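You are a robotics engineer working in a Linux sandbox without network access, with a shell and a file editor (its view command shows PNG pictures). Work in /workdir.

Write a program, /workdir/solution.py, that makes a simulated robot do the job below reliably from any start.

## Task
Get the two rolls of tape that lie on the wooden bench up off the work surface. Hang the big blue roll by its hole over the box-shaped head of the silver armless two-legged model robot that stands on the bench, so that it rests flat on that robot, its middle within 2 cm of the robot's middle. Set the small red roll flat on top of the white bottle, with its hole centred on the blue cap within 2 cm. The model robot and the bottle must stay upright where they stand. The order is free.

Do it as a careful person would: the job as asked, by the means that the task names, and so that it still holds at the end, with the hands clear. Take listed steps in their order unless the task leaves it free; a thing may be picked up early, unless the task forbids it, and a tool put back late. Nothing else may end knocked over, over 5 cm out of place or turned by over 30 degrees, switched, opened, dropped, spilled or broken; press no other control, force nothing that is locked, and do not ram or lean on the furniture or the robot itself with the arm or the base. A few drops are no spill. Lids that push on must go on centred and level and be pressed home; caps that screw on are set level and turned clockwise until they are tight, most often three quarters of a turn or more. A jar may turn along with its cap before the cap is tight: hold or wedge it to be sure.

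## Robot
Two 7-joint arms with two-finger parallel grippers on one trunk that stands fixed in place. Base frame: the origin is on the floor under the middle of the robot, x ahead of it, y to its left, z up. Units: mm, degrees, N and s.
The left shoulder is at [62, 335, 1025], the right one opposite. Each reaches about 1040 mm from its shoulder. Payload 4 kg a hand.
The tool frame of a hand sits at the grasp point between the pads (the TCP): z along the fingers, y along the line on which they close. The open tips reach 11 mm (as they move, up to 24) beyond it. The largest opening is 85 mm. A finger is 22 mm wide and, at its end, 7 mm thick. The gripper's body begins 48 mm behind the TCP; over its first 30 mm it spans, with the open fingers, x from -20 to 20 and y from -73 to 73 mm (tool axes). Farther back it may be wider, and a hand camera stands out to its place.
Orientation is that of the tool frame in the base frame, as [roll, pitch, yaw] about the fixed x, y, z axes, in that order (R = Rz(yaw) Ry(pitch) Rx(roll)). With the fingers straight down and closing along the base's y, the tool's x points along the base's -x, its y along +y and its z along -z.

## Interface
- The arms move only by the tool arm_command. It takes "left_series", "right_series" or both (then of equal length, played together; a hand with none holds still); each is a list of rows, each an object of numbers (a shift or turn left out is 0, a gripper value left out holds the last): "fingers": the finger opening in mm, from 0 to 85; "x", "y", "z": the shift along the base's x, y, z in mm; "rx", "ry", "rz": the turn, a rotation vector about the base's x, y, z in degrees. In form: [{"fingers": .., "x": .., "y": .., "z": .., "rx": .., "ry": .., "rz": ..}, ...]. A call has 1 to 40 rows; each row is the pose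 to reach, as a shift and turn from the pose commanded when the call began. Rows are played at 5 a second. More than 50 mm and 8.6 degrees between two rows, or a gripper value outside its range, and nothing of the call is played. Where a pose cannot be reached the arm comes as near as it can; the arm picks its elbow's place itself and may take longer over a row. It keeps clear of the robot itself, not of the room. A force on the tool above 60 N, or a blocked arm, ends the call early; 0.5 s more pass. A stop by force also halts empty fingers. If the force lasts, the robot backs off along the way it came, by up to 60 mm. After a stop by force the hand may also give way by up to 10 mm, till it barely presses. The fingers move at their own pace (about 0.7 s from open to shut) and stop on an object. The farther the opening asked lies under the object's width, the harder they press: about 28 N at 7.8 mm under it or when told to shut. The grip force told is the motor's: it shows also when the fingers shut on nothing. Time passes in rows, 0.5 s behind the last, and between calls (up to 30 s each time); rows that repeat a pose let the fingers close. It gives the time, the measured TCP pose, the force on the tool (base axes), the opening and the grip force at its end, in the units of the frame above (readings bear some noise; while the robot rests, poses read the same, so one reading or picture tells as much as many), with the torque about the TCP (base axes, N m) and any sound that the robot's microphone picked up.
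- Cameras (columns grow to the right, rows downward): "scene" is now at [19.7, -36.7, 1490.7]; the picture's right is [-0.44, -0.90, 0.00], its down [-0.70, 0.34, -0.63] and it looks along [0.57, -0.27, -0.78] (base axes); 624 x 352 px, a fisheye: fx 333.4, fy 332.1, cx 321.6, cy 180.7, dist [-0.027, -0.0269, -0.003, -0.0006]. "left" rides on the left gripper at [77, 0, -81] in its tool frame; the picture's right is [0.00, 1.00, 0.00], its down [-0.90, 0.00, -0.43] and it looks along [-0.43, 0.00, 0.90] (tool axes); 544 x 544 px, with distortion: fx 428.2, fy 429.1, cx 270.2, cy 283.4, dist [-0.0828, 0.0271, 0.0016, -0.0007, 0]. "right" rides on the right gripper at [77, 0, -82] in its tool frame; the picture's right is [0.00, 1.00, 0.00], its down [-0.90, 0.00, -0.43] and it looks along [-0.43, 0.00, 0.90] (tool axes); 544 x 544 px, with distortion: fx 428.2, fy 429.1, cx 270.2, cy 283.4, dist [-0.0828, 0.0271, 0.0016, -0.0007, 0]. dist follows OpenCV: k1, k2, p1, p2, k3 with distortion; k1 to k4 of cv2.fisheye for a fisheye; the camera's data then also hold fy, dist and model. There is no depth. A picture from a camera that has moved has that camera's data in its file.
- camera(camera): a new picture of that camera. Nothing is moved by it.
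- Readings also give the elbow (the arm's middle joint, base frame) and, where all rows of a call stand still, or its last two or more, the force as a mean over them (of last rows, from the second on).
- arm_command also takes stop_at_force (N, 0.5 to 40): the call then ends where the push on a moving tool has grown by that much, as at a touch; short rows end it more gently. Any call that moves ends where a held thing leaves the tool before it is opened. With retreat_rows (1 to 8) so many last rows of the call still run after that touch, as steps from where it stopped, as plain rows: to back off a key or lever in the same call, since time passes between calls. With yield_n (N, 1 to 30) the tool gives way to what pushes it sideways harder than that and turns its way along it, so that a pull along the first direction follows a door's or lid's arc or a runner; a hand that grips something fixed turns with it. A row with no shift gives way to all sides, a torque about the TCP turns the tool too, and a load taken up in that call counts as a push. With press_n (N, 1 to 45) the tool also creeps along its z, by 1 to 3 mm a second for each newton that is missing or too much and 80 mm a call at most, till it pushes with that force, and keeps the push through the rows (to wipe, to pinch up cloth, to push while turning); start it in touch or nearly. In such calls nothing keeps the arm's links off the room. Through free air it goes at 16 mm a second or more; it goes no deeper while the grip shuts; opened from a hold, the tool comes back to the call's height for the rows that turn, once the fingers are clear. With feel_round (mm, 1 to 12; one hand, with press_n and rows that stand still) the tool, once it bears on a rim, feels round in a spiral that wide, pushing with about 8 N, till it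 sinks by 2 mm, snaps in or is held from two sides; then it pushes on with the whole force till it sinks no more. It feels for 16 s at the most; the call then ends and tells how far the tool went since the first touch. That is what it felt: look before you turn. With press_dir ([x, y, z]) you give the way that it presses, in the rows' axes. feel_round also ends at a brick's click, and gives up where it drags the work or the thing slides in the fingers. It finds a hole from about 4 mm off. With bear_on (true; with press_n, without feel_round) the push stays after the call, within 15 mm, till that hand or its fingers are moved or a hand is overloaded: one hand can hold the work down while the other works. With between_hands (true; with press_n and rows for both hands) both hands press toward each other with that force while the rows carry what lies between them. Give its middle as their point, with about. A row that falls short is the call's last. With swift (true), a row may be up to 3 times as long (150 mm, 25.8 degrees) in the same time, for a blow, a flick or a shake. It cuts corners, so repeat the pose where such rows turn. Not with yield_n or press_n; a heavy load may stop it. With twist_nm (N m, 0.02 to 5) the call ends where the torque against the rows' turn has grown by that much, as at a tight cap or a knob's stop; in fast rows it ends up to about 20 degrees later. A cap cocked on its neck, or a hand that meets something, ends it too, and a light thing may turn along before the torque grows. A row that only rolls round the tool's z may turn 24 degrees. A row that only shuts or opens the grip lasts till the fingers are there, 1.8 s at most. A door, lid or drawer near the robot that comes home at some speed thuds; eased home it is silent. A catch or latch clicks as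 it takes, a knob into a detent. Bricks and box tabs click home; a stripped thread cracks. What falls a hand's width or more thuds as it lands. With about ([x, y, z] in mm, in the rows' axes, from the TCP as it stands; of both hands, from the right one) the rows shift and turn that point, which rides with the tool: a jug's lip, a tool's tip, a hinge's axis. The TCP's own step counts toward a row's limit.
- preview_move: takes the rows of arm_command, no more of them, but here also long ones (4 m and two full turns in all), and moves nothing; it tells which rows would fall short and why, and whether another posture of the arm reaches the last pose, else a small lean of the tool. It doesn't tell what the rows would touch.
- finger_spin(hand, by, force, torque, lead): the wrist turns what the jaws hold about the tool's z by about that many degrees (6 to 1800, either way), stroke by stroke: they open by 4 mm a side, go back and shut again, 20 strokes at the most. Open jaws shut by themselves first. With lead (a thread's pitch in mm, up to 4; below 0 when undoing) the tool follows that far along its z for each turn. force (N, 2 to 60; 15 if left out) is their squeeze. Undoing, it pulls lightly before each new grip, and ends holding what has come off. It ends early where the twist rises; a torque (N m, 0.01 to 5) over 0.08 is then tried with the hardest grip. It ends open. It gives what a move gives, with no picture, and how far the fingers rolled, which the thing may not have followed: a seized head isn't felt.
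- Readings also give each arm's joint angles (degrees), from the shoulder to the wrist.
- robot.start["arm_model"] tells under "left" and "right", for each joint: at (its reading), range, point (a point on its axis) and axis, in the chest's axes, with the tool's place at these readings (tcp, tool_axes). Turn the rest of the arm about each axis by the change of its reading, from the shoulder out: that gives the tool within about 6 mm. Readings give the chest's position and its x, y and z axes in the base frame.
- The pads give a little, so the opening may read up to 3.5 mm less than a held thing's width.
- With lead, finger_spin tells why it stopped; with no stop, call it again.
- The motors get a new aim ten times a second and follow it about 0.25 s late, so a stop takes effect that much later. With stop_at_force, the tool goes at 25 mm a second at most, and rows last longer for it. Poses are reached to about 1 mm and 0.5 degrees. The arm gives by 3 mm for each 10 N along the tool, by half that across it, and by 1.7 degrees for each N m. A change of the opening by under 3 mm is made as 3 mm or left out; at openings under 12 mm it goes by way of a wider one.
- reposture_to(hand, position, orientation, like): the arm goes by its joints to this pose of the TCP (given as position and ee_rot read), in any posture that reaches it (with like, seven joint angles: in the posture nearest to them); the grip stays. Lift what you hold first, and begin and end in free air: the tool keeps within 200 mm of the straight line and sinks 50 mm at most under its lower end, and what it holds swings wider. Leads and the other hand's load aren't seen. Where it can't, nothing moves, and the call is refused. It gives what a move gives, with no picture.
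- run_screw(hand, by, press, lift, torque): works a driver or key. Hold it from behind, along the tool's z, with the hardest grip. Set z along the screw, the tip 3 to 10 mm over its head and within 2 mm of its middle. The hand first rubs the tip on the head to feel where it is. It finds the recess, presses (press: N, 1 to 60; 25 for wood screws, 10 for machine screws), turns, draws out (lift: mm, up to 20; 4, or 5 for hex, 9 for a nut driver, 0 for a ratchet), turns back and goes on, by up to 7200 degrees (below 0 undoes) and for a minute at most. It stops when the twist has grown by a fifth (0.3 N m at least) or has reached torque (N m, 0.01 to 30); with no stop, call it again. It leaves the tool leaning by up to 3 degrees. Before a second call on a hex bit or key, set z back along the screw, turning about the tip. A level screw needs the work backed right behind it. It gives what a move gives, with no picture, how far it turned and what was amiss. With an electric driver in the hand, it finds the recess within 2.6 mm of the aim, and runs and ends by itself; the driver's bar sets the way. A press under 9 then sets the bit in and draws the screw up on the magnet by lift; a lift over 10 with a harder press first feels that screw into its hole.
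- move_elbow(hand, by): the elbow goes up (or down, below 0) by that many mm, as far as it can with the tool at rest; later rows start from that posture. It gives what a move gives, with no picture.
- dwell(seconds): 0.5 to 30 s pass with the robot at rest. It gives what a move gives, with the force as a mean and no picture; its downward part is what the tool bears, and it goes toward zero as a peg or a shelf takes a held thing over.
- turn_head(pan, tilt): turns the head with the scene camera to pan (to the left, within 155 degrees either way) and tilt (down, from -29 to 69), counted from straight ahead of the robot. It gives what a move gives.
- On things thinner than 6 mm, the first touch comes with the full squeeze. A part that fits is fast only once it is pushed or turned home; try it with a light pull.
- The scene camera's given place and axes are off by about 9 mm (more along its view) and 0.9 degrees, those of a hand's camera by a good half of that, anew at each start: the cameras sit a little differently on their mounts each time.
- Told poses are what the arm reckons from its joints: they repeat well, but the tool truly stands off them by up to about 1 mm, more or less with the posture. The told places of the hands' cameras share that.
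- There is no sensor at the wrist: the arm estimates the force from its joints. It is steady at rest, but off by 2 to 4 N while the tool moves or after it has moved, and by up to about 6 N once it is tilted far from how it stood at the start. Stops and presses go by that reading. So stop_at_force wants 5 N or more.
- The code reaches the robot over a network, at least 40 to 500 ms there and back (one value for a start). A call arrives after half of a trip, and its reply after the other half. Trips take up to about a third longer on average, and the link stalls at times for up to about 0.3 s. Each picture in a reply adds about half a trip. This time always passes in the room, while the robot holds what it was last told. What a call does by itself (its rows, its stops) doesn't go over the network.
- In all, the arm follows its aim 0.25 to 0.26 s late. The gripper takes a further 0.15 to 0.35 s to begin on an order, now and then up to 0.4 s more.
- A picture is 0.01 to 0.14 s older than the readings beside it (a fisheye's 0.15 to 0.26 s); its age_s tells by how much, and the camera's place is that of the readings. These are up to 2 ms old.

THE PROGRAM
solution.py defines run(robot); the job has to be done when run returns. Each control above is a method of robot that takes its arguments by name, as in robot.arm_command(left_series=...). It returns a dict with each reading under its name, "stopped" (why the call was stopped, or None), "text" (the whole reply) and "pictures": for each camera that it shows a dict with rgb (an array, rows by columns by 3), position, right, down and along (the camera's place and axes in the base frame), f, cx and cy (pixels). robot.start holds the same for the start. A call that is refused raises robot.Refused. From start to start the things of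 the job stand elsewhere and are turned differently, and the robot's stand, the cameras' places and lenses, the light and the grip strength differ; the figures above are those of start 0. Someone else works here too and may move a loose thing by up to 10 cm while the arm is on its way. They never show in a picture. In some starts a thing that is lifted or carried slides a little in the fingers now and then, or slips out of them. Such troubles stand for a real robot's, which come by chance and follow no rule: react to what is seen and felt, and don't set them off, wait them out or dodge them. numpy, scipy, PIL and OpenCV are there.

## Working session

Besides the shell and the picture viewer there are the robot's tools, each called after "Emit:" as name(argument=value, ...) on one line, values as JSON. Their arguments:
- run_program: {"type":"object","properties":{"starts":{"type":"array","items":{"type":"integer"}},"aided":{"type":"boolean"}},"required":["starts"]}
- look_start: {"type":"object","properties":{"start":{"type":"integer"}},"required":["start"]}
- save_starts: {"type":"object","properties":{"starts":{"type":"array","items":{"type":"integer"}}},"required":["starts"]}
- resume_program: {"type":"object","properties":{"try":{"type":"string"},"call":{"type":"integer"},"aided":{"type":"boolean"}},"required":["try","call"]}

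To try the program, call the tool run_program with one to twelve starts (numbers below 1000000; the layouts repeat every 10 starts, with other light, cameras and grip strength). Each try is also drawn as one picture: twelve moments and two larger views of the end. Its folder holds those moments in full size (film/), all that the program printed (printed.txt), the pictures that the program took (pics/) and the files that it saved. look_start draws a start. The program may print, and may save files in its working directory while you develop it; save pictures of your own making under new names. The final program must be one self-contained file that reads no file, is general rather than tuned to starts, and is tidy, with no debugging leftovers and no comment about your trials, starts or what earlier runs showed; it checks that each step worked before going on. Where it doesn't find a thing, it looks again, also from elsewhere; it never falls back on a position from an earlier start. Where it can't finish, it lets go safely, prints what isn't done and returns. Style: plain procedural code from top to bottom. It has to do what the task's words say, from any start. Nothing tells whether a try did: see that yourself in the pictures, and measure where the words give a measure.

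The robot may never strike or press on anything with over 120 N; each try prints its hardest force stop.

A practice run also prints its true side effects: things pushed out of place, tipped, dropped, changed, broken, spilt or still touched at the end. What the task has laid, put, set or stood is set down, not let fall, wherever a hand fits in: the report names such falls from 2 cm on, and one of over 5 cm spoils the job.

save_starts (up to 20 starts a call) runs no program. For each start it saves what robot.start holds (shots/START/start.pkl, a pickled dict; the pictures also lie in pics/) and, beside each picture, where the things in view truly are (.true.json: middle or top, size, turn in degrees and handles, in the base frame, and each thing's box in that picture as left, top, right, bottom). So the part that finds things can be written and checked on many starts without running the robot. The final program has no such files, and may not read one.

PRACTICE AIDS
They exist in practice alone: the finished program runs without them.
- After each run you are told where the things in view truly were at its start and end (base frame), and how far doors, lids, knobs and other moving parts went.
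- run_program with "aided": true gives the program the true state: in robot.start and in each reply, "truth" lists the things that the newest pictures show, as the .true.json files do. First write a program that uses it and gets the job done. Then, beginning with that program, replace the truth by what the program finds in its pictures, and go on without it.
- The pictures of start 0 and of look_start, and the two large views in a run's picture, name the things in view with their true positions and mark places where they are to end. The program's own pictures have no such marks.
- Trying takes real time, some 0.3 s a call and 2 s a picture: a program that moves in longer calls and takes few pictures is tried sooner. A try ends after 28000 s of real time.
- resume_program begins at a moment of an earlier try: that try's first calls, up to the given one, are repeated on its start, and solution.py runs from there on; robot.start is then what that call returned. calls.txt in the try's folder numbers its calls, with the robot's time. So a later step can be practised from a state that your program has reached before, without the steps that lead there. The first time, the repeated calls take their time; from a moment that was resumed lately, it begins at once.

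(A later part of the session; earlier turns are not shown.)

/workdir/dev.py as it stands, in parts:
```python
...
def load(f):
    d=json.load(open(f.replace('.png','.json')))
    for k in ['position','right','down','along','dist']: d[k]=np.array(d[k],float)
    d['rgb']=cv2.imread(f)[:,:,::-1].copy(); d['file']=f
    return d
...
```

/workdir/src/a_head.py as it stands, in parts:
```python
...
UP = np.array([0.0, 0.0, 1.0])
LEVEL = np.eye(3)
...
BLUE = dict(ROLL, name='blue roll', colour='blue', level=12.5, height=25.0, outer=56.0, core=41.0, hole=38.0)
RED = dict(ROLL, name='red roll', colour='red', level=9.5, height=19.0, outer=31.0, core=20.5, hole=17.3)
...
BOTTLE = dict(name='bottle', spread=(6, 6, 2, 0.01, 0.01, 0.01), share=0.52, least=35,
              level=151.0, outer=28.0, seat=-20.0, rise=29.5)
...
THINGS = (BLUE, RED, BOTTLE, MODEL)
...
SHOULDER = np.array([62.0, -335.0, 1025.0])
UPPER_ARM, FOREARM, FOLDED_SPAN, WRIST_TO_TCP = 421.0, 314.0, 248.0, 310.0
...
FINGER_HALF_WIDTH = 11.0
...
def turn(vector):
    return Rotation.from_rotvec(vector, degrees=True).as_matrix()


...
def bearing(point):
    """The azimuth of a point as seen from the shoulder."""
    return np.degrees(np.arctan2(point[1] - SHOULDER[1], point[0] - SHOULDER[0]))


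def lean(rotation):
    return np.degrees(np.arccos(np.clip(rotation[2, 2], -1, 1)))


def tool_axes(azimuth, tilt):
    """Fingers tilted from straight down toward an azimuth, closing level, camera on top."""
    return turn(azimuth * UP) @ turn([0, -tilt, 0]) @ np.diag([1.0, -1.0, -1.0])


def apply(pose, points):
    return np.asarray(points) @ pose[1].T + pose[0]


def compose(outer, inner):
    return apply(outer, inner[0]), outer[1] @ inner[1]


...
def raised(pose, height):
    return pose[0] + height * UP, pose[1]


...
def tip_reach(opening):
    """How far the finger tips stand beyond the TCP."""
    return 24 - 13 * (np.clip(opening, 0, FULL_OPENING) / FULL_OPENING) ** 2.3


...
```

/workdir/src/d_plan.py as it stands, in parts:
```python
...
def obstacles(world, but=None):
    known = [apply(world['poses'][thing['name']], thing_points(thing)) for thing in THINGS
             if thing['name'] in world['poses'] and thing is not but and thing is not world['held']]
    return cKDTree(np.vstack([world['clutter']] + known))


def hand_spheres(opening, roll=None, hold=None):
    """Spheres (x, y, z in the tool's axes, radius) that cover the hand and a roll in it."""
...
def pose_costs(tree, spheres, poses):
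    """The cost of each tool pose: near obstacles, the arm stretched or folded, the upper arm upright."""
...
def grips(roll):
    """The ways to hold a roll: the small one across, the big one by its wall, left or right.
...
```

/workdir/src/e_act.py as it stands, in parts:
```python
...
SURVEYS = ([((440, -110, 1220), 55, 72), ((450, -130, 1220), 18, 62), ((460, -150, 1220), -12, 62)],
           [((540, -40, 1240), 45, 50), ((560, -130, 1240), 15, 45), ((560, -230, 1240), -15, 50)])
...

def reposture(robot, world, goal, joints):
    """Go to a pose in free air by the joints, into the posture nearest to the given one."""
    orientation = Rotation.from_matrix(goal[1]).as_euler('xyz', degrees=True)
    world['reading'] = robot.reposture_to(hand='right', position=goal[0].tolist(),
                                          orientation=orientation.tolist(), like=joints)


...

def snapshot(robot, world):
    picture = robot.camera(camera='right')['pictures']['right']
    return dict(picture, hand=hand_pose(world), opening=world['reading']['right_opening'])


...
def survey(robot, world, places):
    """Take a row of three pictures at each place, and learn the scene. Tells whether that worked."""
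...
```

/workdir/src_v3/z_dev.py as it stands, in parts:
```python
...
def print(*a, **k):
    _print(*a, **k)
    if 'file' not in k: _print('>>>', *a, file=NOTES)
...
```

```bash
cd /workdir && cut -c1-210 runs/020_start106/notes.txt | grep -v "^move t=[0-3]\?[0-9] " | sed -n 10,140p
```

```text
    fit blue roll [(0.56, 365), (0.56, 361), (0.55, 357)] [ 651.9 -117.1  738. ] [  3.8 -18.4  -0.1] err [1.9 2.9 6. ]
    fit blue roll [(0.53, 346), (0.56, 366), (0.57, 369)] [ 652.1 -117.1  737.4] [  4.2 -18.3  -0.1] err [2.1 2.9 5.4]
    fit red roll [(0.58, 374), (0.11, 71), (0.13, 81)] [689.2  61.1 728.8] [  6.8 -11.7  -0.2] err [ 5.2  5.1 -0.2]
    fit bottle [(0.71, 102), (0.12, 26), (0.06, 12)] [595.1  61.8 851.1] [ 0. -0. -0.] err [10.1  9.8 57.1]
    fit model robot [(0.63, 492), (0.65, 539), (0.18, 151), (0.2, 162), (0.33, 279), (0.34, 300)] [ 812.6  -23.9 1069.9] [  -0.     0.3 -170.1] err [  2.6  -0.9 172.9]
move t=52 [ 519.6 -166.   858.9] via [[583.0, -102.0, 1219.0], [583.0, -102.0, 859.0]] miss [-0.2 -1.4  0.8] j [ 26  27  10 135  14 -22 -14] F [0.1, -0.3, 1.4] o 85.2 
pic 9 find
    fit blue roll [(0.51, 110)]
    fit blue roll [(0.51, 110), (0.5, 108), (0.49, 106), (0.51, 111)] [ 651.5 -119.5  731.7] [0.3 0.2 0. ] err [ 1.5  0.5 -0.3]
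  grip az 20 [ -6.7 -45.   16.3] tilt 40 21.92402324193879 43.92402324193879
move t=59 [ 660.7 -164.1  786.1] via [] miss [-0.1  0.3 -1.2] j [ 15  46   3 111  21 -19 -16] F [0.3, 0.3, 2.3] o 44.0 
pic 10 pick_up
    stay blue roll True [(0.61, 94)] [ 651.3 -119.8  733.2] [-0.7  0.8  0. ] err [1.3 0.2 1.2]
move t=61 [ 660.5 -164.4  781.5] via [] miss [0.2 0.1 0.6] j [ 16  47   4 111  20 -19 -16] F [-0.1, -0.1, 2.0] o 44.0 
move t=64 [ 660.5 -164.4  749.5] via [] miss [-0.2 -0.3 -0.4] j [ 16  51   5 111  19 -23 -15] F [1.0, -0.5, 2.0] o 44.0 
pic 11 pick_up
    stay blue roll True [(0.73, 93)] [ 650.7 -119.9  731.9] [0.3 0.6 0. ] err [ 0.7  0.1 -0.1]
move t=68 [ 660.2 -164.8  787.1] via [] miss [0.1 0.  0.3] j [ 15  46   3 111  21 -18 -16] F [0.2, 0.4, -0.6] o 20.8 
pic 12 pick_up
    fit blue roll [(0.72, 79)] [ 651.5 -119.9  769.5] [ 1.8  0.2 20.3] err [ 1.5  0.1 -1.5]
    hold [ -5.9 -45.1  18.4] tilt 39.9 droop 1.8 depth 18.2
move t=73 [ 682.3  -77.9 1191.7] via [] miss [-0.  -0.1 -0. ] j [  8  23 -23  64  14  53  -8] F [0.7, -1.3, 0.5] o 20.4 
pic 13 set_on/find
    fit blue roll [(0.82, 89)] [ 672.1  -33.4 1173.9] [ 1.7  0.3 22.3] err [ 1.1 -0.4 -1.1]
    hold [ -5.8 -45.1  18.6] tilt 40.0 droop 1.6 depth 18.3
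    fit model robot [(0.62, 171)] [ 810.3  -25.5 1070.1] [  -0.1    0.3 -169.8] err [  0.3  -2.5 173.1]
  seat cost 0.26 [ 2.3  8.7 12.5] [  -0.    -0.  -177.7] slope 0
move t=76 [ 811.9  -79.8 1151.5] via [] miss [ 0.1  0.5 -0.2] j [ 15  44 -16  36  22  62 -14] F [0.9, 0.2, 0.4] o 20.4 
pic 14 set_on
    fit blue roll [(0.82, 89)] [ 809.9  -34.  1132.3] [ 0.5  0.2 12.5] err [ 0.9  0.  -1.7]
    hold [ -5.5 -45.2  18.7] tilt 40.1 droop 2.0 depth 18.1
    stay model robot True [(0.65, 45)] [ 810.4  -26.3 1070.1] [  -0.1    0.3 -170. ] err [  0.4  -3.3 173.1]
move t=77 [ 811.4  -80.5 1143.7] via [] miss [-0.3  0.1 -0.8] j [ 16  43 -16  38  23  60 -15] F [0.3, 0.6, 0.3] o 20.4 
pic 15 set_on
    fit blue roll [(0.84, 90)] [ 809.3  -35.1 1123.9] [-0.2  0.2 12. ] err [ 1.3 -0.1 -1.1]
    hold [ -5.3 -45.3  18.3] tilt 40.1 droop 1.9 depth 18.6
    stay model robot True [(0.76, 56)] [ 810.5  -26.1 1070.1] [  -0.1    0.3 -170. ] err [  0.5  -3.1 173.1]
move t=79 [ 811.7  -80.5 1129.2] via [] miss [ 0.4 -0.7  1. ] j [ 15  43 -16  41  22  57 -15] F [1.4, 0.0, 0.2] o 20.4 
pic 16 set_on
    fit blue roll [(0.81, 88)] [ 809.7  -35.7 1111.7] [ 0.1  0.2 12.5] err [ 0.7  0.3 -0.3]
    hold [ -5.3 -45.5  18. ] tilt 40.1 droop 1.7 depth 18.9
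move t=82 [ 812.   -80.7 1108.9] via [] miss [-0.3  0.5  0.7] j [ 15  42 -15  46  23  53 -17] F [-0.2, -0.2, 1.1] o 20.4 
pic 17 set_on
    fit blue roll [(0.74, 70)] [ 810.   -34.7 1090.7] [ 0.1 -0.6 12. ] err [ 1.   0.3 -1.3]
    hold [ -5.5 -45.3  18.5] tilt 39.7 droop 1.7 depth 18.5
move t=83 [ 811.9  -80.6 1101.9] via [] miss [ 0.4  0.4 -0.8] j [ 14  43 -16  46  23  53 -17] F [-0.3, 0.4, 1.7] o 20.4 
move t=87 [ 812.3  -80.2 1151.4] via [] miss [-0.6 -0.5 -0.1] j [ 15  44 -16  35  21  62 -13] F [0.0, -0.7, 0.5] o 28.8 
move t=89 [ 678.8  -87.3 1203.9] via [] miss [-0.1 -0.1 -0.1] j [  7  23 -23  63  14  55  -8] F [1.9, -0.3, 0.7] o 28.8 
pic 18 find
    fit blue roll [(0.62, 120)]
    fit blue roll [(0.62, 120), (0.56, 108), (0.0, 0), (0.15, 16)] [ 810.2  -33.9 1082.7] [ 1.  -0.9 -0. ] err [1.2 1.1 0.7]
move t=96 [602.8 -50.6 850.3] via [] miss [ 0.1  0.1 -0.3] j [ -7  45 -35 106  19   0  20] F [1.2, -0.6, 1.7] o 28.8 
pic 19 find
    fit red roll [(0.75, 161)] [685.5  56.4 728.8] [-0.7  0.1 -0.2] err [ 1.5  0.4 -0.2]
>>> red roll: there is no room or reach for the hand
move t=98 [573.3 -45.1 837.6] via [] miss [ 0.3 -0.5  1.1] j [  4  42 -23 119   9 -21  16] F [0.6, -0.3, 1.3] o 28.8 
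pic 20 find
    fit red roll [(0.75, 161)] [685.3  56.9 728.6] [-0.8  0.  -0.2] err [ 1.3  0.9 -0.4]
>>> red roll: there is no room or reach for the hand
move t=100 [573.1 -44.7 837.3] via [] miss [-0.   0.5 -0.3] j [  6  41 -21 119   7 -21  16] F [0.7, 0.5, 1.0] o 28.8 
pic 21 find
    fit red roll [(0.69, 148)] [686.4  57.5 727.6] [ 1.   0.9 -0.2] err [ 2.4  1.5 -1.4]
  grip az 42 [-3.9  0.  13.8] tilt 25 62.0 84.0
move t=108 [683.4  54.8 779.4] via [[573.0, -44.0, 956.0], [683.0, 55.0, 956.0]] miss [ 0.4 -0.2 -0.2] j [ 22  58 -14  69  12  28   4] F [1.0, -0.8, 1.2] o 84.0 
pic 22 pick_up
    stay red roll True [(0.69, 150)] [684.8  55.6 729.4] [ 0.3 -1.1 -0.2] err [ 0.8 -0.4  0.4]
move t=110 [681.9  53.  775.2] via [] miss [ 0.2  0.  -0. ] j [ 22  58 -14  70  12  28   4] F [0.4, -1.1, 1.3] o 84.0 
move t=112 [681.9  53.  743.2] via [] miss [ 0.1  0.6 -0. ] j [ 22  61 -13  70  13  24   5] F [1.2, 0.2, 2.0] o 84.0 
pic 23 pick_up
    stay red roll True [(0.79, 170)] [684.8  55.5 729.3] [ 0.7 -0.4 -0.2] err [ 0.8 -0.5  0.3]
move t=116 [682.4  53.6 782.1] via [] miss [-0.5 -0.1 -0.5] j [ 22  58 -14  70  12  28   5] F [0.9, 0.0, 0.1] o 61.6 
pic 24 pick_up
    fit red roll [(0.71, 139)] [684.4  55.  766.9] [ 0.4  0.4 42.5] err [ 0.4 -1.  -0.1]
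    hold [-3.6  0.5 14.5] tilt 25.4 droop 0.6 depth 15.6
move t=122 [ 500.4  -14.6 1029.6] via [[682.0, 54.0, 1030.0], [500.0, -15.0, 1030.0]] miss [0.1 0.4 0.9] j [ 23  17 -16  95   7  42  -6] F [1.7, -0.5, 0.2] o 61.6 
pic 25 set_on/find
    fit red roll [(0.8, 158)] [ 503.1  -12.7 1015.1] [ 0.3 -0.2 36. ] err [0.1 0.3 0.1]
    hold [-4.   0.3 15.2] tilt 25.3 droop 0.2 depth 14.8
    fit bottle [(0.81, 58)] [583.   50.6 864.7] [ 0. -0.  0.] err [ 2.   1.6 70.7]
  seat cost 0.00 [  0.   0. -20.] [ 0.   0.  36.5] slope 0
move t=125 [579.2  48.3 907.8] via [] miss [-0.1 -0.1 -0.7] j [ 28  37 -11  87  13  31  -9] F [-0.5, -1.2, 0.9] o 61.6 
pic 26 set_on
    fit red roll [(0.88, 152)] [581.4  50.1 892.3] [ 0.3  0.2 36.6] err [ 0.4  0.1 -0.7]
    hold [-3.6 -0.1 14.7] tilt 25.4 droop 0.3 depth 15.4
    stay bottle True [(0.69, 33)] [581.9  50.  870.9] [ 0. -0. -0.] err [ 0.9  1.  76.9]
move t=127 [579.5  48.2 899.2] via [] miss [-0.  -0.2 -0.3] j [ 29  37 -10  87  13  30 -10] F [-0.2, -0.1, 1.1] o 61.6 
pic 27 set_on
    fit red roll [(0.8, 137)] [581.9  49.6 884. ] [-0.2  0.4 36.5] err [-0.1 -0.4 -1. ]
    hold [-3.8  0.  14.7] tilt 25.6 droop 0.3 depth 15.3
    stay bottle True [(0.54, 26)] [582.2  50.1 870.9] [-0.  -0.  -0.2] err [ 1.2  1.1 76.9]
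move t=129 [579.8  48.4 885.3] via [] miss [-0.1 -0.6 -0.6] j [ 30  38  -9  89  14  27 -11] F [-0.2, -0.9, 1.2] o 61.6 
pic 28 set_on
    fit red roll [(0.88, 113)] [582.4  49.8 870.1] [ 0.2 -0.3 36.6] err [ 0.4 -0.2 -0.9]
    hold [-3.3 -0.1 14.6] tilt 25.3 droop 0.6 depth 15.6
move t=131 [579.5  48.2 873.5] via [] miss [-0.3  0.2  0.6] j [ 30  39  -8  89  14  26 -11] F [-0.1, -0.3, 0.7] o 61.6 
pic 29 set_on
    fit red roll [(0.82, 106)] [582.   50.  859.3] [ 0.6 -0.1 36.1] err [ 0.   0.  -0.7]
    hold [-3.5  0.2 14.7] tilt 25.3 droop 1.1 depth 15.4
move t=133 [579.4  48.6 866.2] via [] miss [0.1 0.  0.3] j [ 31  40  -8  89  14  26 -12] F [0.1, -1.1, 0.6] o 61.6 
move t=136 [579.5  48.7 907.2] via [] miss [ 0.2 -0.2  0.5] j [ 30  37 -10  86  13  31 -10] F [-0.1, -1.0, 0.8] o 78.4 
move t=139 [468.7 -34.  973.2] via [] miss [-0.4 -0.3 -0.9] j [ 29  12  -6 124  15   3 -14] F [1.7, -0.1, 1.1] o 78.4 
pic 30 find
    fit red roll [(0.85, 74)] [584.9  53.3 846.5] [-4.4 -0.7  0. ] err [ 3.9  2.3 -4.5]
move t=143 [ 679.2  -86.7 1204.2] via [] miss [0.5 0.9 0.7] j [ 13  22 -13  63   7  54  -4] F [1.3, -1.0, 1.5] o 78.4 
pic 31 find
    fit blue roll [(0.56, 107)]
    fit blue roll [(0.56, 107), (0.56, 107), (0.16, 18), (0.16, 19)] [ 810.5  -34.5 1081.9] [0.9 0.7 0. ] err [ 1.5  0.5 -0.1]
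move t=150 [471.5 -30.9 968. ] via [] miss [ 0.3 -0.7 -0.8] j [ 30  13  -6 123  16   3 -15] F [0.7, -1.0, 1.1] o 78.4 
pic 32 find
    fit red roll [(0.9, 83)] [584.5  52.3 846.9] [-3.2  1.3 -0. ] err [ 3.5  1.3 -4.1]
move t=155 [ 590. -130. 1220.] via [[562.0, -32.0, 967.0], [562.0, -32.0, 1220.0]] miss [-0.1  0.   0.4] j [ 11   8 -11  77   3  56  -3] F [0.6, -1.0, 1.0] o 78.4 
>>> Done: the blue roll is on the model robot
>>> Done: the red roll is on the bottle
```

```bash
cd /workdir && for r in 011_start26 012_start46; do echo == $r; grep -n "grip az\|seat cost\|bottle\|red roll" runs/$r/notes.txt | cut -c1-190; done; ls *.py; cat t3.py | head -50
```

```text
== 011_start26
23:    fit red roll [(0.77, 502), (0.09, 61), (0.11, 73)] [689.2  55.3 725.4] [-0.4  0.1 -0. ] err [ 5.2 -0.7 -3.6]
24:    fit bottle [(0.8, 161), (0.19, 40), (0.09, 20)] [588.6  52.6 865.2] [ 0. -0. -0.] err [ 3.6  0.6 71.2]
29:  grip az 65 [ -6.7 -45.   16.3] tilt 40 21.92402324193879 43.92402324193879
38:  grip az 25 [ -6.7 -45.   16.3] tilt 40 21.92402324193879 43.92402324193879
55:  seat cost 0.36 [ 1.8  6.8 15.4] [  -6.2   -0.1 -177.7] slope 4
81:    fit red roll [(0.82, 178)] [684.5  56.2 730. ] [-0.2 -0.2  0. ] err [0.5 0.2 1. ]
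82:  grip az 102 [-4.8  0.  13.9] tilt 35 62.0 84.0
85:    stay red roll True [(0.86, 185)] [684.9  56.1 729.7] [0.8 0.  0. ] err [0.9 0.1 0.7]
89:    stay red roll True [(0.89, 181)] [684.7  55.8 729.5] [ 0.5 -0.3  0. ] err [ 0.7 -0.2  0.5]
92:    fit red roll [(0.87, 161)] [685.4  56.3 767.5] [ -0.   -0.6 102.5] err [0.4 0.3 0.5]
96:    fit red roll [(0.87, 161)] [486.2 -24.4 990.2] [-0.6 -0.2 36.1] err [0.2 0.6 0.2]
98:    fit bottle [(0.96, 69)] [586.1  52.8 869.8] [-0. -0.  0.] err [ 1.1  0.8 75.8]
99:  seat cost 0.00 [  0.   0. -20.] [ 0.   0.  36.5] slope 0
102:    fit red roll [(0.9, 169)] [585.9  52.7 892.2] [-0.1  0.  36.3] err [-0.1  0.7  0.2]
104:    stay bottle True [(0.74, 53)] [585.1  52.2 871.2] [-0.  0. -1.] err [ 0.1  0.2 77.2]
107:    fit red roll [(0.89, 164)] [584.6  52.3 885.1] [-0.2 -0.  35.7] err [-0.4  0.3  0.1]
109:    stay bottle True [(0.76, 55)] [584.8  52.3 871.2] [-0.   0.  -1.2] err [-0.2  0.3 77.2]
112:    fit red roll [(0.87, 161)] [584.7  52.7 870.4] [-0.2  1.2 35.2] err [-0.3  0.7 -0.6]
116:    fit red roll [(0.63, 118)] [584.1  51.8 860.1] [-2.3 12.9 35.1] err [-0.9 -0.2  1.1]
122:    fit red roll [(0.68, 146)] [587.   53.4 848.9] [ 2.7 -4.3 -0. ] err [ 1.   1.4 -1.1]
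128:    fit red roll [(0.69, 148)] [586.8  53.5 849.3] [ 2.3 -4.7 -0. ] err [ 0.8  1.5 -0.7]
131:>>> Done: the red roll is on the bottle
== 012_start46
23:    fit red roll [(0.74, 479), (0.11, 73), (0.08, 53)] [692.4  60.2 727.7] [ 0.8 -0.2 -0. ] err [ 8.4  4.2 -1.3]
24:    fit bottle [(0.74, 135), (0.14, 30), (0.12, 25)] [591.9  56.6 865.9] [ 0. -0.  0.] err [ 6.9  4.6 71.9]
29:  grip az -25 [ -6.7 -45.   16.3] tilt 40 21.92402324193879 43.92402324193879
46:  seat cost 0.32 [ 4.5  7.8 12.5] [  -0.    -0.  -177.6] slope 0
72:    fit red roll [(0.79, 171)] [685.8  56.3 729.5] [ 0.6 -0.1  0. ] err [1.8 0.3 0.5]
73:  grip az 97 [-4.9  0.  13.4] tilt 45 62.0 84.0
76:    stay red roll True [(0.75, 162)] [684.1  55.8 729.3] [-2.7  2.8  0. ] err [ 0.1 -0.2  0.3]
80:    stay red roll True [(0.85, 184)] [684.2  55.9 728.7] [0.1 0.1 0. ] err [ 0.2 -0.1 -0.3]
83:    fit red roll [(0.91, 179)] [684.   56.4 766.6] [ 0.7 -0.4 97. ] err [-0.   0.4 -1.4]
87:    fit red roll [(0.92, 181)] [473.6 -33.9 968.6] [-0.3  0.4 36.3] err [ 0.6 -0.9 -0.4]
89:    fit bottle [(0.92, 66)] [588.9  53.4 867.9] [-0. -0.  0.] err [ 3.9  1.4 73.9]
90:  seat cost 0.00 [  0.   0. -20.] [ 0.   0.  36.4] slope 0
93:    fit red roll [(0.88, 173)] [587.5  52.6 892.5] [ 0.2  0.7 36.4] err [ 0.5 -0.4 -0.5]
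95:    stay bottle True [(0.85, 61)] [585.7  51.9 870.8] [ 0.   0.  -1.8] err [ 0.7 -0.1 76.8]
98:    fit red roll [(0.84, 164)] [585.3  51.5 884. ] [-0.4 -0.2 34.5] err [ 0.3 -0.5 -1. ]
100:    stay bottle True [(0.93, 67)] [585.4  51.9 870.8] [ 0.   0.  -3.5] err [ 0.4 -0.1 76.8]
103:    fit red roll [(0.87, 110)] [586.   51.6 870.5] [-0.7 -0.3 32.8] err [ 1.  -0.4 -0.5]
107:    fit red roll [(0.91, 114)] [584.7  52.3 858.9] [ 0.1  0.2 33.1] err [ 0.7  0.3 -0.1]
113:    fit red roll [(0.89, 85)] [588.4  52.9 848.9] [0.9 0.9 0. ] err [ 3.4  0.9 -2.1]
119:    fit red roll [(0.86, 81)] [588.1  52.9 849.1] [0.5 0.9 0. ] err [ 3.1  0.9 -1.9]
122:>>> Done: the red roll is on the bottle
dev.py
final_v1.py
lib0.py
lib1.py
montage.py
sheet.py
show.py
slides.py
solution.py
stereo_t.py
t1.py
t10.py
t11.py
t12.py
t13.py
t14.py
t15.py
t16.py
t17.py
t2.py
t3.py
t4.py
t5.py
t6.py
t7.py
t8.py
t9.py
zoom.py
import sys,pickle,time,glob
exec(''.join(open(f'src/{n}.py').read() for n in ('a_head','b_see','c_search')))
np.set_printoptions(suppress=True,linewidth=200,precision=1)
TN={'blue roll':'masking tape','red roll':'insulating tape','bottle':'alcohol bottle','model robot':'linkage robot'}
def raw(l):
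    tag,p,T,r=l
    return dict(p,opening=r['right_opening'],hand=(np.array(r['right_position']),Rotation.from_euler('xyz',r['right_ee_rot'],degrees=True).as_matrix()),tag=tag,T={t['name']:t for t in T or []})
def draw(p,items,s=2):
    im=cv2.resize((255*(p['rgb']/255.)**.7*(.6+.4*p['free'][...,None])).astype(np.uint8)[:,:,::-1],None,fx=s,fy=s,interpolation=cv2.INTER_CUBIC)
    for thing,pose in items:
        for pts,ch in thing_outline(thing,apply(invert(pose),p['pose'][0])):
            for u in project(p,apply(pose,pts)): cv2.circle(im,tuple(np.int32(((u+.5)*s-.5)*16)),14,(0,255,0),-1,cv2.LINE_AA,4)
    return im
def yaw(R): return np.degrees(np.arctan2(R[1,0],R[0,0]))
if __name__=='__main__':
  ims=[]
  for run in sys.argv[1:]:
    L=[raw(l) for l in pickle.load(open(f'{run}/log.pkl','rb'))]
    t=time.time();mount=calibrate(L[:9]);P=[prepared(l,mount) for l in L];print(run,mount[0],time.time()-t)
    T={};[T.update(p['T']) for p in P]
    t=time.time();X=np.vstack([agreed_points(P[k:k+3][::-1]) for k in (0,3,6)])
    t=time.time();Q=P[3:6];C=candidates(BLUE,Q,np.arange(560,920,20));F=[fit_pose(Q,lambda e:thing_outline(BLUE,e),g,[15,15,15,1,1,.01]) for g in C]
    bench=max(F,key=lambda f:f[1])[0][0][2]-12.5
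    print('cloud',len(X),'bench',bench,[(g[0][2],round(f[1],2)) for g,f in zip(C,F)],time.time()-t)
    Y=X[X[:,2]>bench+15];H=np.zeros((450,450));i=((1100-Y[:,0])/2).astype(int);j=((400-Y[:,1])/2).astype(int);k=(i>=0)&(i<450)&(j>=0)&(j<450);np.maximum.at(H,(i[k],j[k]),Y[k,2]-720)
    ims.append(cv2.applyColorMap(np.clip(H*.45,0,255).astype(np.uint8),cv2.COLORMAP_TURBO)*(H>0)[...,None])
    for thing in THINGS:
      c=np.array(T[TN[thing['name']]]['centre'],float);c[2]=720+thing['level']
      for Q in [P[3:6]]+([[P[9]]] if thing is MODEL else [[P[10]]] if thing is BOTTLE else []):
        t=time.time();C=candidates(thing,Q,[bench+thing['level']]);t1=time.time()-t
        F=[fit_pose(Q,lambda e:thing_outline(thing,e),g,[6,6,.01 if thing is BOTTLE else 6,.5,.5,4 if thing is MODEL else .01]) for g in C]
        print(' ',thing['name'],len(Q),'%.1f %.1f'%(t1,time.time()-t),' | '.join('%s %.2f %d'%((f[0][0]-c).round(1) if f[1]>.5 else (f[0][0]-c).round().astype(int),f[1],f[2])+(' y%.0f'%((yaw(f[0][1])-T['linkage robot']['yaw'])%360) if thing is MODEL else '') for f in F[:4]))
  cv2.imwrite('v/a.png',np.hstack(ims[:4]).astype(np.uint8))
```

```bash
cd /workdir && python - <<'EOF'
import pickle
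L=pickle.load(open('runs/020_start106/log.pkl','rb'))
for k,l in enumerate(L):
    print(k,l[0],[t['centre'] for t in l[2] if t['name']=='alcohol bottle'], l[3]['right_position'])
EOF
ls -d runs/*/log.pkl | wc -l
python - <<'EOF'
import pickle,cv2,numpy as np
L=pickle.load(open('/workdir/runs/020_start106/log.pkl','rb'))
ims=[L[k][1]['rgb'][:,:,::-1] for k in (4,9,19,22,23,24)]
cv2.imwrite('/workdir/v/a.png',np.vstack([np.hstack(ims[:3]),np.hstack(ims[3:])]))
EOF
```

```text
0 survey [[585.0, 52.0, 794.0]] [399.5, -81.4, 1220.5]
1 survey [[585.0, 52.0, 794.0]] [440.0, -110.7, 1219.7]
2 survey [[585.0, 52.0, 794.0]] [489.1, -144.4, 1220.0]
3 survey [[585.0, 52.0, 794.0]] [434.7, -82.0, 1219.7]
4 survey [[585.0, 52.0, 794.0]] [450.1, -129.9, 1219.5]
5 survey [[585.0, 52.0, 794.0]] [468.1, -187.2, 1220.9]
6 survey [[585.0, 52.0, 794.0]] [470.4, -100.0, 1220.0]
7 survey [[585.0, 52.0, 794.0]] [459.5, -151.4, 1220.0]
8 survey [[585.0, 52.0, 794.0]] [447.4, -208.1, 1219.9]
9 find [[585.0, 52.0, 794.0]] [519.4, -167.4, 859.7]
10 pick_up [[585.0, 52.0, 794.0]] [660.6, -163.8, 784.9]
11 pick_up [[585.0, 52.0, 794.0]] [660.3, -164.7, 749.1]
12 pick_up [[585.0, 52.0, 794.0]] [660.3, -164.8, 787.4]
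13 set_on/find [[585.0, 52.0, 794.0]] [682.3, -78.0, 1191.7]
14 set_on [[585.0, 52.0, 794.0]] [812.0, -79.3, 1151.3]
15 set_on [[585.0, 52.0, 794.0]] [811.1, -80.4, 1142.9]
16 set_on [[585.0, 52.0, 794.0]] [812.1, -81.2, 1130.2]
17 set_on [[585.0, 52.0, 794.0]] [811.7, -80.2, 1109.6]
18 find [[585.0, 52.0, 794.0]] [678.7, -87.4, 1203.8]
19 find [[585.0, 52.0, 794.0]] [602.9, -50.5, 850.0]
20 find [[585.0, 52.0, 794.0]] [573.6, -45.6, 838.7]
21 find [[585.0, 52.0, 794.0]] [573.1, -44.2, 837.0]
22 pick_up [[585.0, 52.0, 794.0]] [683.8, 54.6, 779.2]
23 pick_up [[581.0, 49.0, 794.0]] [682.0, 53.6, 743.2]
24 pick_up [[581.0, 49.0, 794.0]] [681.9, 53.5, 781.6]
25 set_on/find [[581.0, 49.0, 794.0]] [500.5, -14.2, 1030.5]
26 set_on [[581.0, 49.0, 794.0]] [579.1, 48.2, 907.1]
27 set_on [[581.0, 49.0, 794.0]] [579.5, 48.0, 898.9]
28 set_on [[581.0, 49.0, 794.0]] [579.7, 47.8, 884.7]
29 set_on [[581.0, 49.0, 794.0]] [579.2, 48.4, 874.1]
30 find [[581.0, 49.0, 794.0]] [468.3, -34.3, 972.3]
31 find [[581.0, 49.0, 794.0]] [679.7, -85.8, 1204.9]
32 find [[581.0, 49.0, 794.0]] [471.8, -31.6, 967.2]
39
```

View /workdir/v/a.png

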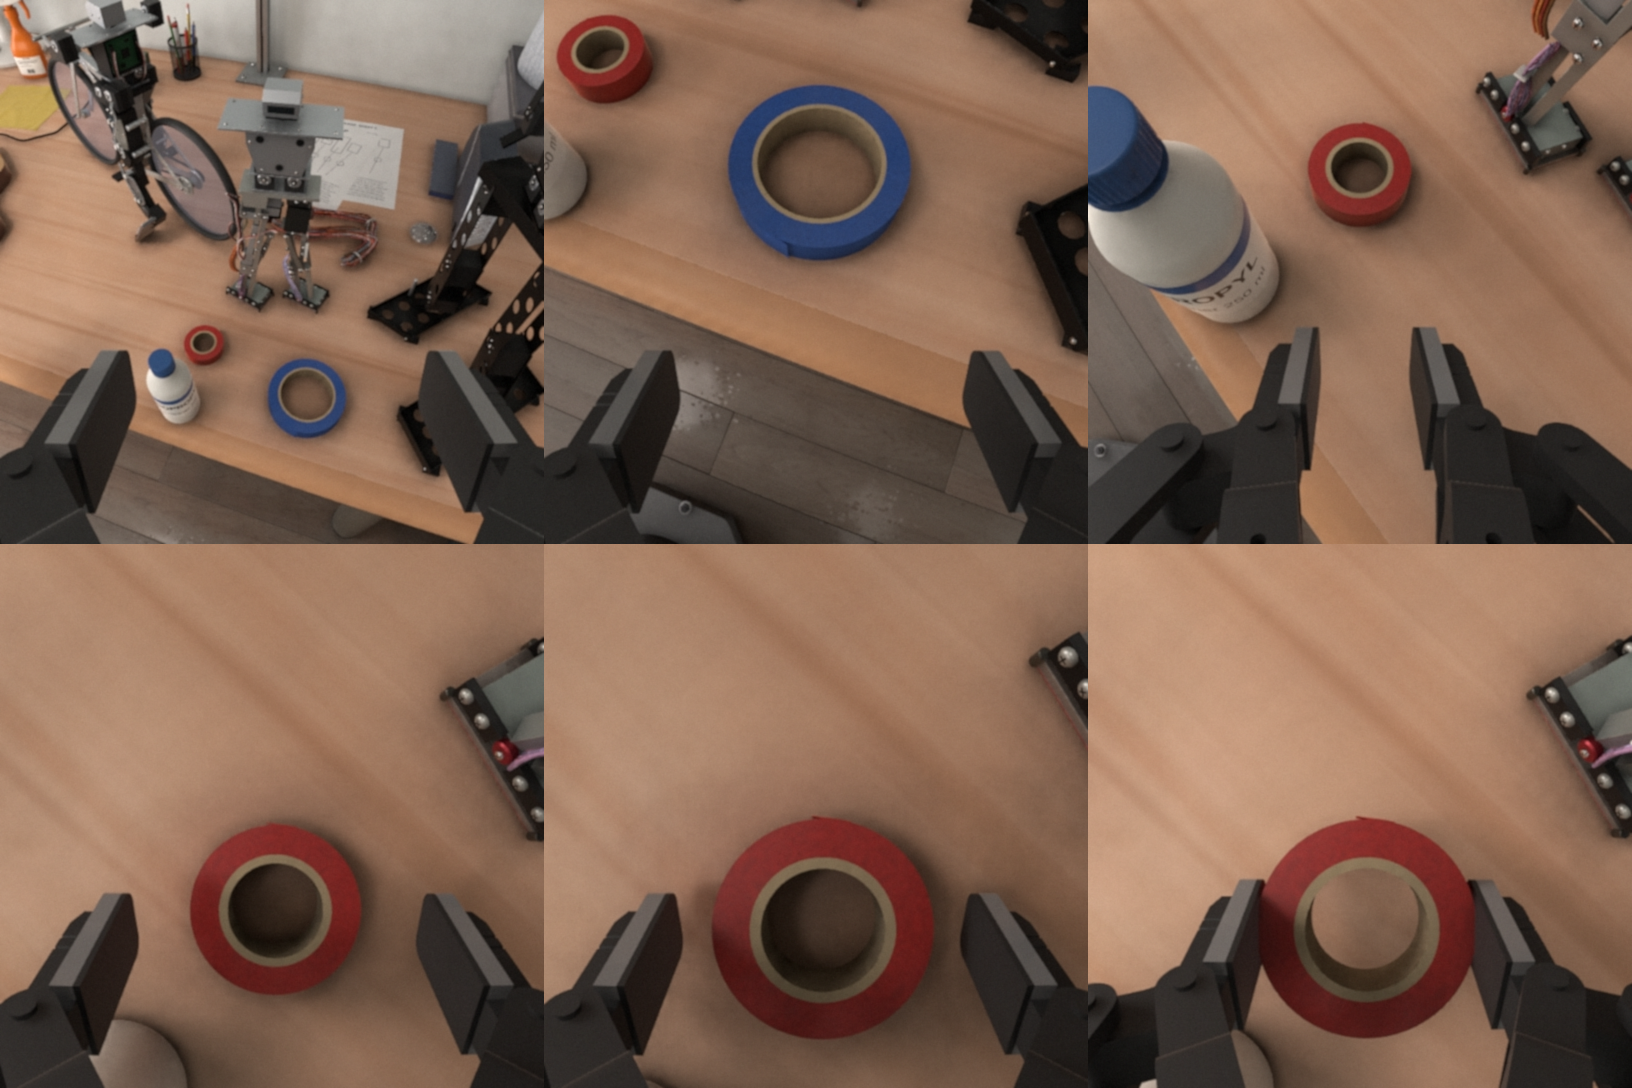

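```bash
cd /workdir && cat > t18.py <<'EOF'
# offline: rebuild the world from a logged survey
import sys,pickle,time,glob
exec(''.join(open(f'src/{n}.py').read() for n in ('a_head','b_see','c_search','d_plan','e_act')))
np.set_printoptions(suppress=True,linewidth=220,precision=1)
TN={'blue roll':'masking tape','red roll':'insulating tape','bottle':'alcohol bottle','model robot':'linkage robot'}
def raw(l):
    tag,p,T,r=l
    return dict(p,opening=r['right_opening'],hand=(np.array(r['right_position']),Rotation.from_euler('xyz',r['right_ee_rot'],degrees=True).as_matrix()),tag=tag,T={t['name']:t for t in T or []})
def load(run): return [raw(l) for l in pickle.load(open(f'{run}/log.pkl','rb'))]
def replay_survey(L):
    g=globals(); it=iter(L[:9]); keep=g['move'],g['snapshot'],g['reposture']
    g['move']=lambda *a,**k:0; g['snapshot']=lambda *a:next(it); g['reposture']=lambda *a:0
    world={'reading':{'right_opening':85.},'poses':{},'held':None,'hold':None,'blocked':[]}
    ok=survey(None,world,SURVEYS[0]); g['move'],g['snapshot'],g['reposture']=keep
    T={}
    for p in L[:9]: T.update(p['T'])
    world['T']={t['name']:np.r_[T[TN[t['name']]]['centre'][:2],719.5+t['level']] for t in THINGS if TN[t['name']] in T}
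    return world
def table(world,roll,stand):
    position,rotation=world['poses'][roll['name']]; tree=obstacles(world,but=roll)
    offs=range(-60,101,10); print('az   ',*['%9d'%(bearing(position)+o) for o in offs])
    for grip,width,opening in grips(roll):
        row=[]
        for o in offs:
            tool=compose((position,turn((bearing(position)+o)*UP)),grip); sp=hand_spheres(opening); poses=[raised(tool,z) for z in (0,20,40)]
            c=np.array([apply(p,sp[:,:3]) for p in poses]); d,i=tree.query(c); gp=d-sp[:,3]; k=np.unravel_index(gp.argmin(),gp.shape)
            src='c' if i[k]<len(world['clutter']) else 'k'
            row.append('%3d%s/%4.1f'%(gp.min(),src,min(pose_costs(tree,sp,poses).max(),99)))
        print('t%2d %+d'%(round(180-lean(grip[1])),np.sign(grip[0][1])),*row)
if __name__=='__main__':
    for run in sys.argv[1:]:
        L=load(run); w=replay_survey(L); pickle.dump(w,open('v/w_%s.pkl'%run.split('/')[-1],'wb'))
        print(run,w['bench'],{n:(p[0]-w['T'][n]).round(1).tolist() for n,p in w['poses'].items()})
        del w['poses']['blue roll']; w['poses']['red roll']=w['T']['red roll'],LEVEL
        table(w,RED,BOTTLE)
        w['poses']['bottle']=w['T']['bottle'],LEVEL
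        table(w,RED,BOTTLE)
EOF
python t18.py runs/020_start106 runs/012_start46 runs/011_start26
```

```text
runs/020_start106 725.4802227091734 {'blue roll': [2.1, 2.9, 5.4], 'red roll': [5.2, 5.1, -0.2], 'bottle': [1.2, -3.9, 6.0], 'model robot': [2.6, -0.9, 0.4]}
az          -27       -17        -7         2        12        22        32        42        52        62        72        82        92       102       112       122       132
t45 +0 -16k/ 2.2 -31k/ 3.6 -36k/ 4.2 -41k/ 4.8 -37k/ 4.2 -39k/ 4.5 -24k/ 2.9 -16k/ 2.2 -19k/ 2.4 -18k/ 2.3 -13k/ 1.9 -10k/ 1.7  -8c/ 1.5   0c/ 1.1   0k/ 2.1 -28k/ 7.1 -45k/13.7
t35 +0 -15k/ 2.1 -26k/ 3.1 -40k/ 4.7 -38k/ 4.4 -43k/ 5.0 -32k/ 3.7 -21k/ 2.6 -11k/ 1.7 -16k/ 2.2 -15k/ 2.1 -10k/ 1.7  -9k/ 1.6  -8c/ 1.6   0c/ 1.1  -6k/ 2.2 -37k/ 7.1 -45k/11.1
t25 +0  -7k/ 1.5 -17k/ 2.2 -26k/ 3.1 -30k/ 3.5 -29k/ 3.4 -24k/ 2.9 -12k/ 1.8  -3k/ 1.2  -8k/ 1.5 -10k/ 1.7  -9k/ 1.6 -10k/ 1.7  -9c/ 1.6  -1c/ 1.1   0k/ 1.7 -23k/ 4.7 -44k/ 9.0
az          -27       -17        -7         2        12        22        32        42        52        62        72        82        92       102       112       122       132
t45 +0 -18k/ 2.4 -32k/ 3.7 -33k/ 3.9 -41k/ 4.7 -34k/ 4.0 -33k/ 3.9 -19k/ 2.5 -20k/ 2.5 -19k/ 2.4 -14k/ 2.0 -12k/ 1.8  -8k/ 1.5  -8c/ 1.5   0c/ 1.1   0k/ 2.1 -28k/ 7.1 -45k/13.7
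t35 +0 -16k/ 2.2 -27k/ 3.2 -42k/ 4.9 -35k/ 4.1 -42k/ 4.9 -27k/ 3.2 -17k/ 2.2 -11k/ 1.8 -15k/ 2.1 -14k/ 2.0 -11k/ 1.8  -8k/ 1.6  -8c/ 1.6   0c/ 1.1  -6k/ 2.2 -37k/ 7.1 -45k/11.1
t25 +0  -6k/ 1.4 -18k/ 2.4 -23k/ 2.8 -26k/ 3.1 -23k/ 2.8 -20k/ 2.5  -6k/ 1.4  -2k/ 1.1  -8k/ 1.6 -10k/ 1.7  -8k/ 1.6  -8k/ 1.6  -9c/ 1.6  -1c/ 1.1   0k/ 1.7 -23k/ 4.7 -44k/ 9.0
runs/012_start46 721.0192964898808 {'blue roll': [5.8, 2.1, 1.6], 'red roll': [8.5, 4.3, -1.5], 'bottle': [4.9, 1.0, 1.5], 'model robot': [2.9, -2.5, 4.0]}
az          -27       -17        -7         2        12        22        32        42        52        62        72        82        92       102       112       122       132
t45 +0 -22k/ 2.7 -36k/ 4.2 -33k/ 3.8 -37k/ 4.3 -32k/ 3.8 -34k/ 4.0 -21k/ 2.6 -17k/ 2.3 -15k/ 2.1 -18k/ 2.4 -13k/ 2.0 -10k/ 1.7  -3k/ 1.2   7k/ 0.6   1k/ 2.0 -29k/ 7.3 -45k/13.7
t35 +0 -21k/ 2.6 -31k/ 3.6 -44k/ 5.2 -35k/ 4.1 -44k/ 5.2 -31k/ 3.6 -20k/ 2.5 -15k/ 2.1 -18k/ 2.3 -18k/ 2.4 -15k/ 2.1 -13k/ 1.9  -5k/ 1.3   4k/ 0.8  -7k/ 2.2 -38k/ 7.2 -45k/11.1
t25 +0 -10k/ 1.7 -23k/ 2.8 -28k/ 3.3 -30k/ 3.5 -27k/ 3.2 -21k/ 2.6 -10k/ 1.7  -6k/ 1.4 -13k/ 1.9 -15k/ 2.1 -13k/ 1.9 -11k/ 1.8  -7k/ 1.5   0k/ 1.0   0k/ 1.7 -23k/ 4.7 -44k/ 9.0
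az          -27       -17        -7         2        12        22        32        42        52        62        72        82        92       102       112       122       132
t45 +0 -18k/ 2.4 -32k/ 3.7 -33k/ 3.9 -41k/ 4.7 -34k/ 4.0 -33k/ 3.9 -19k/ 2.5 -20k/ 2.5 -19k/ 2.4 -14k/ 2.0 -12k/ 1.8  -8k/ 1.5   0k/ 1.0   7k/ 0.6   1k/ 2.0 -29k/ 7.3 -45k/13.7
t35 +0 -16k/ 2.2 -27k/ 3.2 -42k/ 4.9 -35k/ 4.1 -42k/ 4.9 -27k/ 3.2 -17k/ 2.2 -11k/ 1.8 -15k/ 2.1 -14k/ 2.0 -11k/ 1.8  -8k/ 1.6  -1k/ 1.1   7k/ 0.6  -7k/ 2.2 -38k/ 7.2 -45k/11.1
t25 +0  -6k/ 1.4 -18k/ 2.4 -23k/ 2.8 -26k/ 3.1 -23k/ 2.8 -20k/ 2.5  -6k/ 1.4  -2k/ 1.1  -8k/ 1.6 -10k/ 1.7  -8k/ 1.6  -8k/ 1.6  -4k/ 1.3   4k/ 0.8   0k/ 1.7 -23k/ 4.7 -44k/ 9.0
runs/011_start26 720.4817638402843 {'blue roll': [3.3, -2.1, 1.3], 'red roll': [5.3, -0.5, -3.8], 'bottle': [1.7, -2.7, 1.0], 'model robot': [1.5, -2.7, 1.2]}
az          -27       -17        -7         2        12        22        32        42        52        62        72        82        92       102       112       122       132
t45 +0 -17k/ 2.3 -31k/ 3.6 -34k/ 3.9 -40k/ 4.6 -35k/ 4.0 -36k/ 4.2 -23k/ 2.8 -17k/ 2.3 -19k/ 2.5 -17k/ 2.3 -14k/ 2.0 -10k/ 1.7  -2k/ 1.1   5k/ 0.7   0k/ 2.1 -31k/ 7.5 -47k/13.9
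t35 +0 -16k/ 2.2 -26k/ 3.1 -41k/ 4.8 -36k/ 4.2 -44k/ 5.1 -30k/ 3.5 -20k/ 2.5 -11k/ 1.8 -16k/ 2.2 -15k/ 2.1 -11k/ 1.7 -10k/ 1.7  -3k/ 1.2   4k/ 0.7  -8k/ 2.3 -40k/ 7.4 -47k/11.3
t25 +0  -6k/ 1.4 -18k/ 2.3 -24k/ 2.9 -27k/ 3.2 -25k/ 3.0 -23k/ 2.8 -10k/ 1.7  -2k/ 1.2  -9k/ 1.6 -11k/ 1.8 -10k/ 1.7 -11k/ 1.7  -6k/ 1.4   1k/ 1.0  -2k/ 1.8 -24k/ 4.9 -45k/ 9.2
az          -27       -17        -7         2        12        22        32        42        52        62        72        82        92       102       112       122       132
t45 +0 -18k/ 2.4 -32k/ 3.7 -33k/ 3.9 -41k/ 4.7 -34k/ 4.0 -33k/ 3.9 -19k/ 2.5 -20k/ 2.5 -19k/ 2.4 -14k/ 2.0 -12k/ 1.8  -8k/ 1.5   0k/ 1.0   5k/ 0.7   0k/ 2.1 -31k/ 7.5 -47k/13.9
t35 +0 -16k/ 2.2 -27k/ 3.2 -42k/ 4.9 -35k/ 4.1 -42k/ 4.9 -27k/ 3.2 -17k/ 2.2 -11k/ 1.8 -15k/ 2.1 -14k/ 2.0 -11k/ 1.8  -8k/ 1.6  -1k/ 1.1   6k/ 0.7  -8k/ 2.3 -40k/ 7.4 -47k/11.3
t25 +0  -6k/ 1.4 -18k/ 2.4 -23k/ 2.8 -26k/ 3.1 -23k/ 2.8 -20k/ 2.5  -6k/ 1.4  -2k/ 1.1  -8k/ 1.6 -10k/ 1.7  -8k/ 1.6  -8k/ 1.6  -4k/ 1.3   4k/ 0.8  -2k/ 1.8 -24k/ 4.9 -45k/ 9.2
```

```bash
cd /workdir && cat > t19.py <<'EOF'
exec(open('t18.py').read().split("if __name__")[0])
# best gap for the red roll with the bottle 99 mm away, all round
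def wall(roll,tilt,side,depth):
    sin,cos=np.sin(np.radians(tilt)),np.cos(np.radians(tilt))
    length=2*FINGER_HALF_WIDTH*cos+depth*sin/cos
    inside=np.sqrt(roll['hole']**2-length**2/4) if side else -roll['outer']
    width=roll['outer']-inside; tip=tip_reach(width)
    front=tip*sin+FINGER_HALF_WIDTH*cos; drop=tip*cos+FINGER_HALF_WIDTH*sin-1.2
    return (np.array([length/2-front,side*(roll['outer']-width/2),roll['height']/2-depth+drop]),tool_axes(0,tilt)),width
def best(world,roll,ways,offs=range(-90,121,5)):
    position=world['poses'][roll['name']][0]; tree=obstacles(world,but=roll); out=(-99,0,0,0)
    for tilt,side,extra in ways:
        grip,width=wall(roll,tilt,side,(0.8 if roll is BLUE or not side else .6)*roll['height']); sp=hand_spheres(min(85,width+extra))
        for o in offs:
            tool=compose((position,turn((bearing(position)+o)*UP)),grip); poses=[raised(tool,z) for z in (0,20,40)]
            spans=[np.linalg.norm(apply(p,-WRIST_TO_TCP*UP)-SHOULDER) for p in poses]
            if max(spans)>722 or min(spans)<255: continue
            c=np.array([apply(p,sp[:,:3]) for p in poses]); g=(tree.query(c,distance_upper_bound=100)[0]-sp[:,3]).min()
            if g>out[0]: out=(min(g,99),o,tilt,side)
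    return out
if __name__=='__main__':
  A=[(t,0,22) for t in (45,35,25)]
  B=[(t,0,12) for t in (55,45,35,25,15,5)]
  C=[(t,s,10) for t in (45,35,25,15,5) for s in (-1,1)]
  for red in [(620,-20),(684,56),(715,0),(650,-60)]:
    print('red',red)
    rows=[[],[],[]]
    angs=range(0,360,20)
    for a in angs:
        w={'poses':{'red roll':(np.r_[red,729.],LEVEL),'bottle':(np.r_[red,871.]+99*turn(a*UP)[:,0],LEVEL)},'clutter':np.zeros((0,3)),'held':None}
        w['poses']['model robot']=(np.r_[red[0]+150,red[1]-60,1070.],LEVEL)
        for r,W in zip(rows,(A,B,C)): r.append('%3d(%3d,%2d)'%best(w,RED,W)[:3])
    print('  ',*['%11d'%a for a in angs])
    for n,r in zip('ABC',rows): print(n,' ',*r,sep=' ')
EOF
python t19.py
```

```text
red (620, -20)
             0          20          40          60          80         100         120         140         160         180         200         220         240         260         280         300         320         340
A    66(-30,45)  66(-10,45)  66( 10,45)  66( 25,45)  58( 35,45)  50( 45,45)  43( 55,45)  38( 70,35)  29( 75,35)  19( 80,45)   4( 85,45)  12(-90,45)  26(-90,35)  42(-90,35)  58(-90,45)  66(-90,45)  66(-70,45)  66(-50,45)
B    67(-30,55)  67(-10,55)  67( 10,55)  67( 30,55)  59( 40,55)  51( 50,55)  46( 60,35)  39( 70,35)  30( 75,35)  22( 80,45)  19(115, 5)  16(-90,55)  28(-90,35)  41(-90,35)  55(-90,45)  67(-90,55)  67(-70,55)  67(-50,55)
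C    61(  5,35)  61( 25,35)  61( 45,35)  61(  0,35)  61( 20,35)  61( 25,35)  60( 30,45)  52( 35,45)  42( 45,45)  30( 95, 5)  29(120, 5)  48(-90,45)  60(-90,45)  61(-90,35)  61(-80,35)  61(-60,35)  61(-40,35)  61(-85,35)
red (684, 56)
             0          20          40          60          80         100         120         140         160         180         200         220         240         260         280         300         320         340
A    66(-30,45)  66(-10,45)  66( 10,45)  66( 20,45)  59( 30,45)  51( 40,45)  43( 50,35)  38( 65,35)  31( 75,45)  18( 75,45)   0(-50,25)   0(-30,25)  14(-75,45)  28(-75,35)  43(-75,35)  60(-75,45)  66(-75,45)  66(-55,45)
B    66(-30,45)  66(-10,45)  66( 10,45)  66( 25,45)  60( 35,45)  53( 45,45)  46( 55,35)  39( 65,35)  31( 75,45)  21( 75,45)  14( 35, 5)  14( 55, 5)  18(-75,55)  29(-75,35)  43(-75,35)  57(-75,45)  66(-75,45)  66(-55,45)
C    61(-65,35)  61(-45,35)  61(-25,35)  61( -5,35)  61( 20,35)  61( 20,35)  60( 25,45)  51( 35,45)  39( 40,45)  28( 50,45)  25( 20, 5)  24(-70,45)  46(-70,45)  61(-70,45)  61(-70,35)  61(-60,35)  61(-40,35)  61(-20,35)
red (715, 0)
             0          20          40          60          80         100         120         140         160         180         200         220         240         260         280         300         320         340
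A    66(-25,45)  66( -5,45)  66( 15,45)  66( 25,45)  59( 35,45)  51( 45,45)  43( 55,35)  38( 70,35)  28( 75,35)  13( 75,45)   0(-45,25)   0(-25,25)  18(-75,45)  31(-75,35)  48(-75,35)  64(-75,45)  66(-70,45)  66(-50,45)
B    66(-25,45)  66( -5,45)  66( 15,45)  66( 30,45)  60( 40,45)  53( 50,45)  46( 60,35)  39( 70,35)  29( 75,35)  18( 75,55)  14( 40, 5)  14(-30, 5)  21(-75,45)  32(-75,35)  46(-75,35)  60(-75,45)  66(-70,45)  66(-50,45)
C    61(-60,35)  61(-40,35)  61(-20,35)  61(  0,35)  61( 25,35)  61( 25,35)  60( 30,45)  51( 40,45)  39( 45,45)  28( 55,45)  25( 25, 5)  29(-70,45)  51(-70,45)  61(-70,35)  61(-70,35)  61(-55,35)  61(-35,35)  61(-15,35)
red (650, -60)
             0          20          40          60          80         100         120         140         160         180         200         220         240         260         280         300         320         340
A    66(-25,45)  66( -5,45)  66( 15,45)  66( 30,45)  57( 35,45)  49( 45,45)  43( 60,45)  37( 75,35)  30( 80,35)  19( 85,45)   5( 90,45)  16(-90,45)  29(-90,35)  45(-90,35)  61(-90,45)  66(-85,45)  66(-65,45)  66(-45,45)
B    67(-25,55)  67( -5,55)  67( 15,55)  67( 35,55)  58( 45,55)  51( 55,55)  45( 65,55)  39( 75,35)  31( 80,35)  22( 85,45)  20(120, 5)  19(-90,45)  31(-90,35)  44(-90,35)  58(-90,45)  67(-85,55)  67(-65,55)  67(-45,55)
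C    61(-60,35)  61( 30,35)  61( 50,35)  61( 70,35)  61( 25,35)  61( 30,35)  60( 35,45)  53( 40,45)  41( 50,45)  30(100, 5)  31(-90,45)  53(-90,45)  61(-90,35)  61(-90,35)  61(-75,35)  61(-55,35)  61(-35,35)  61(-80,35)
```

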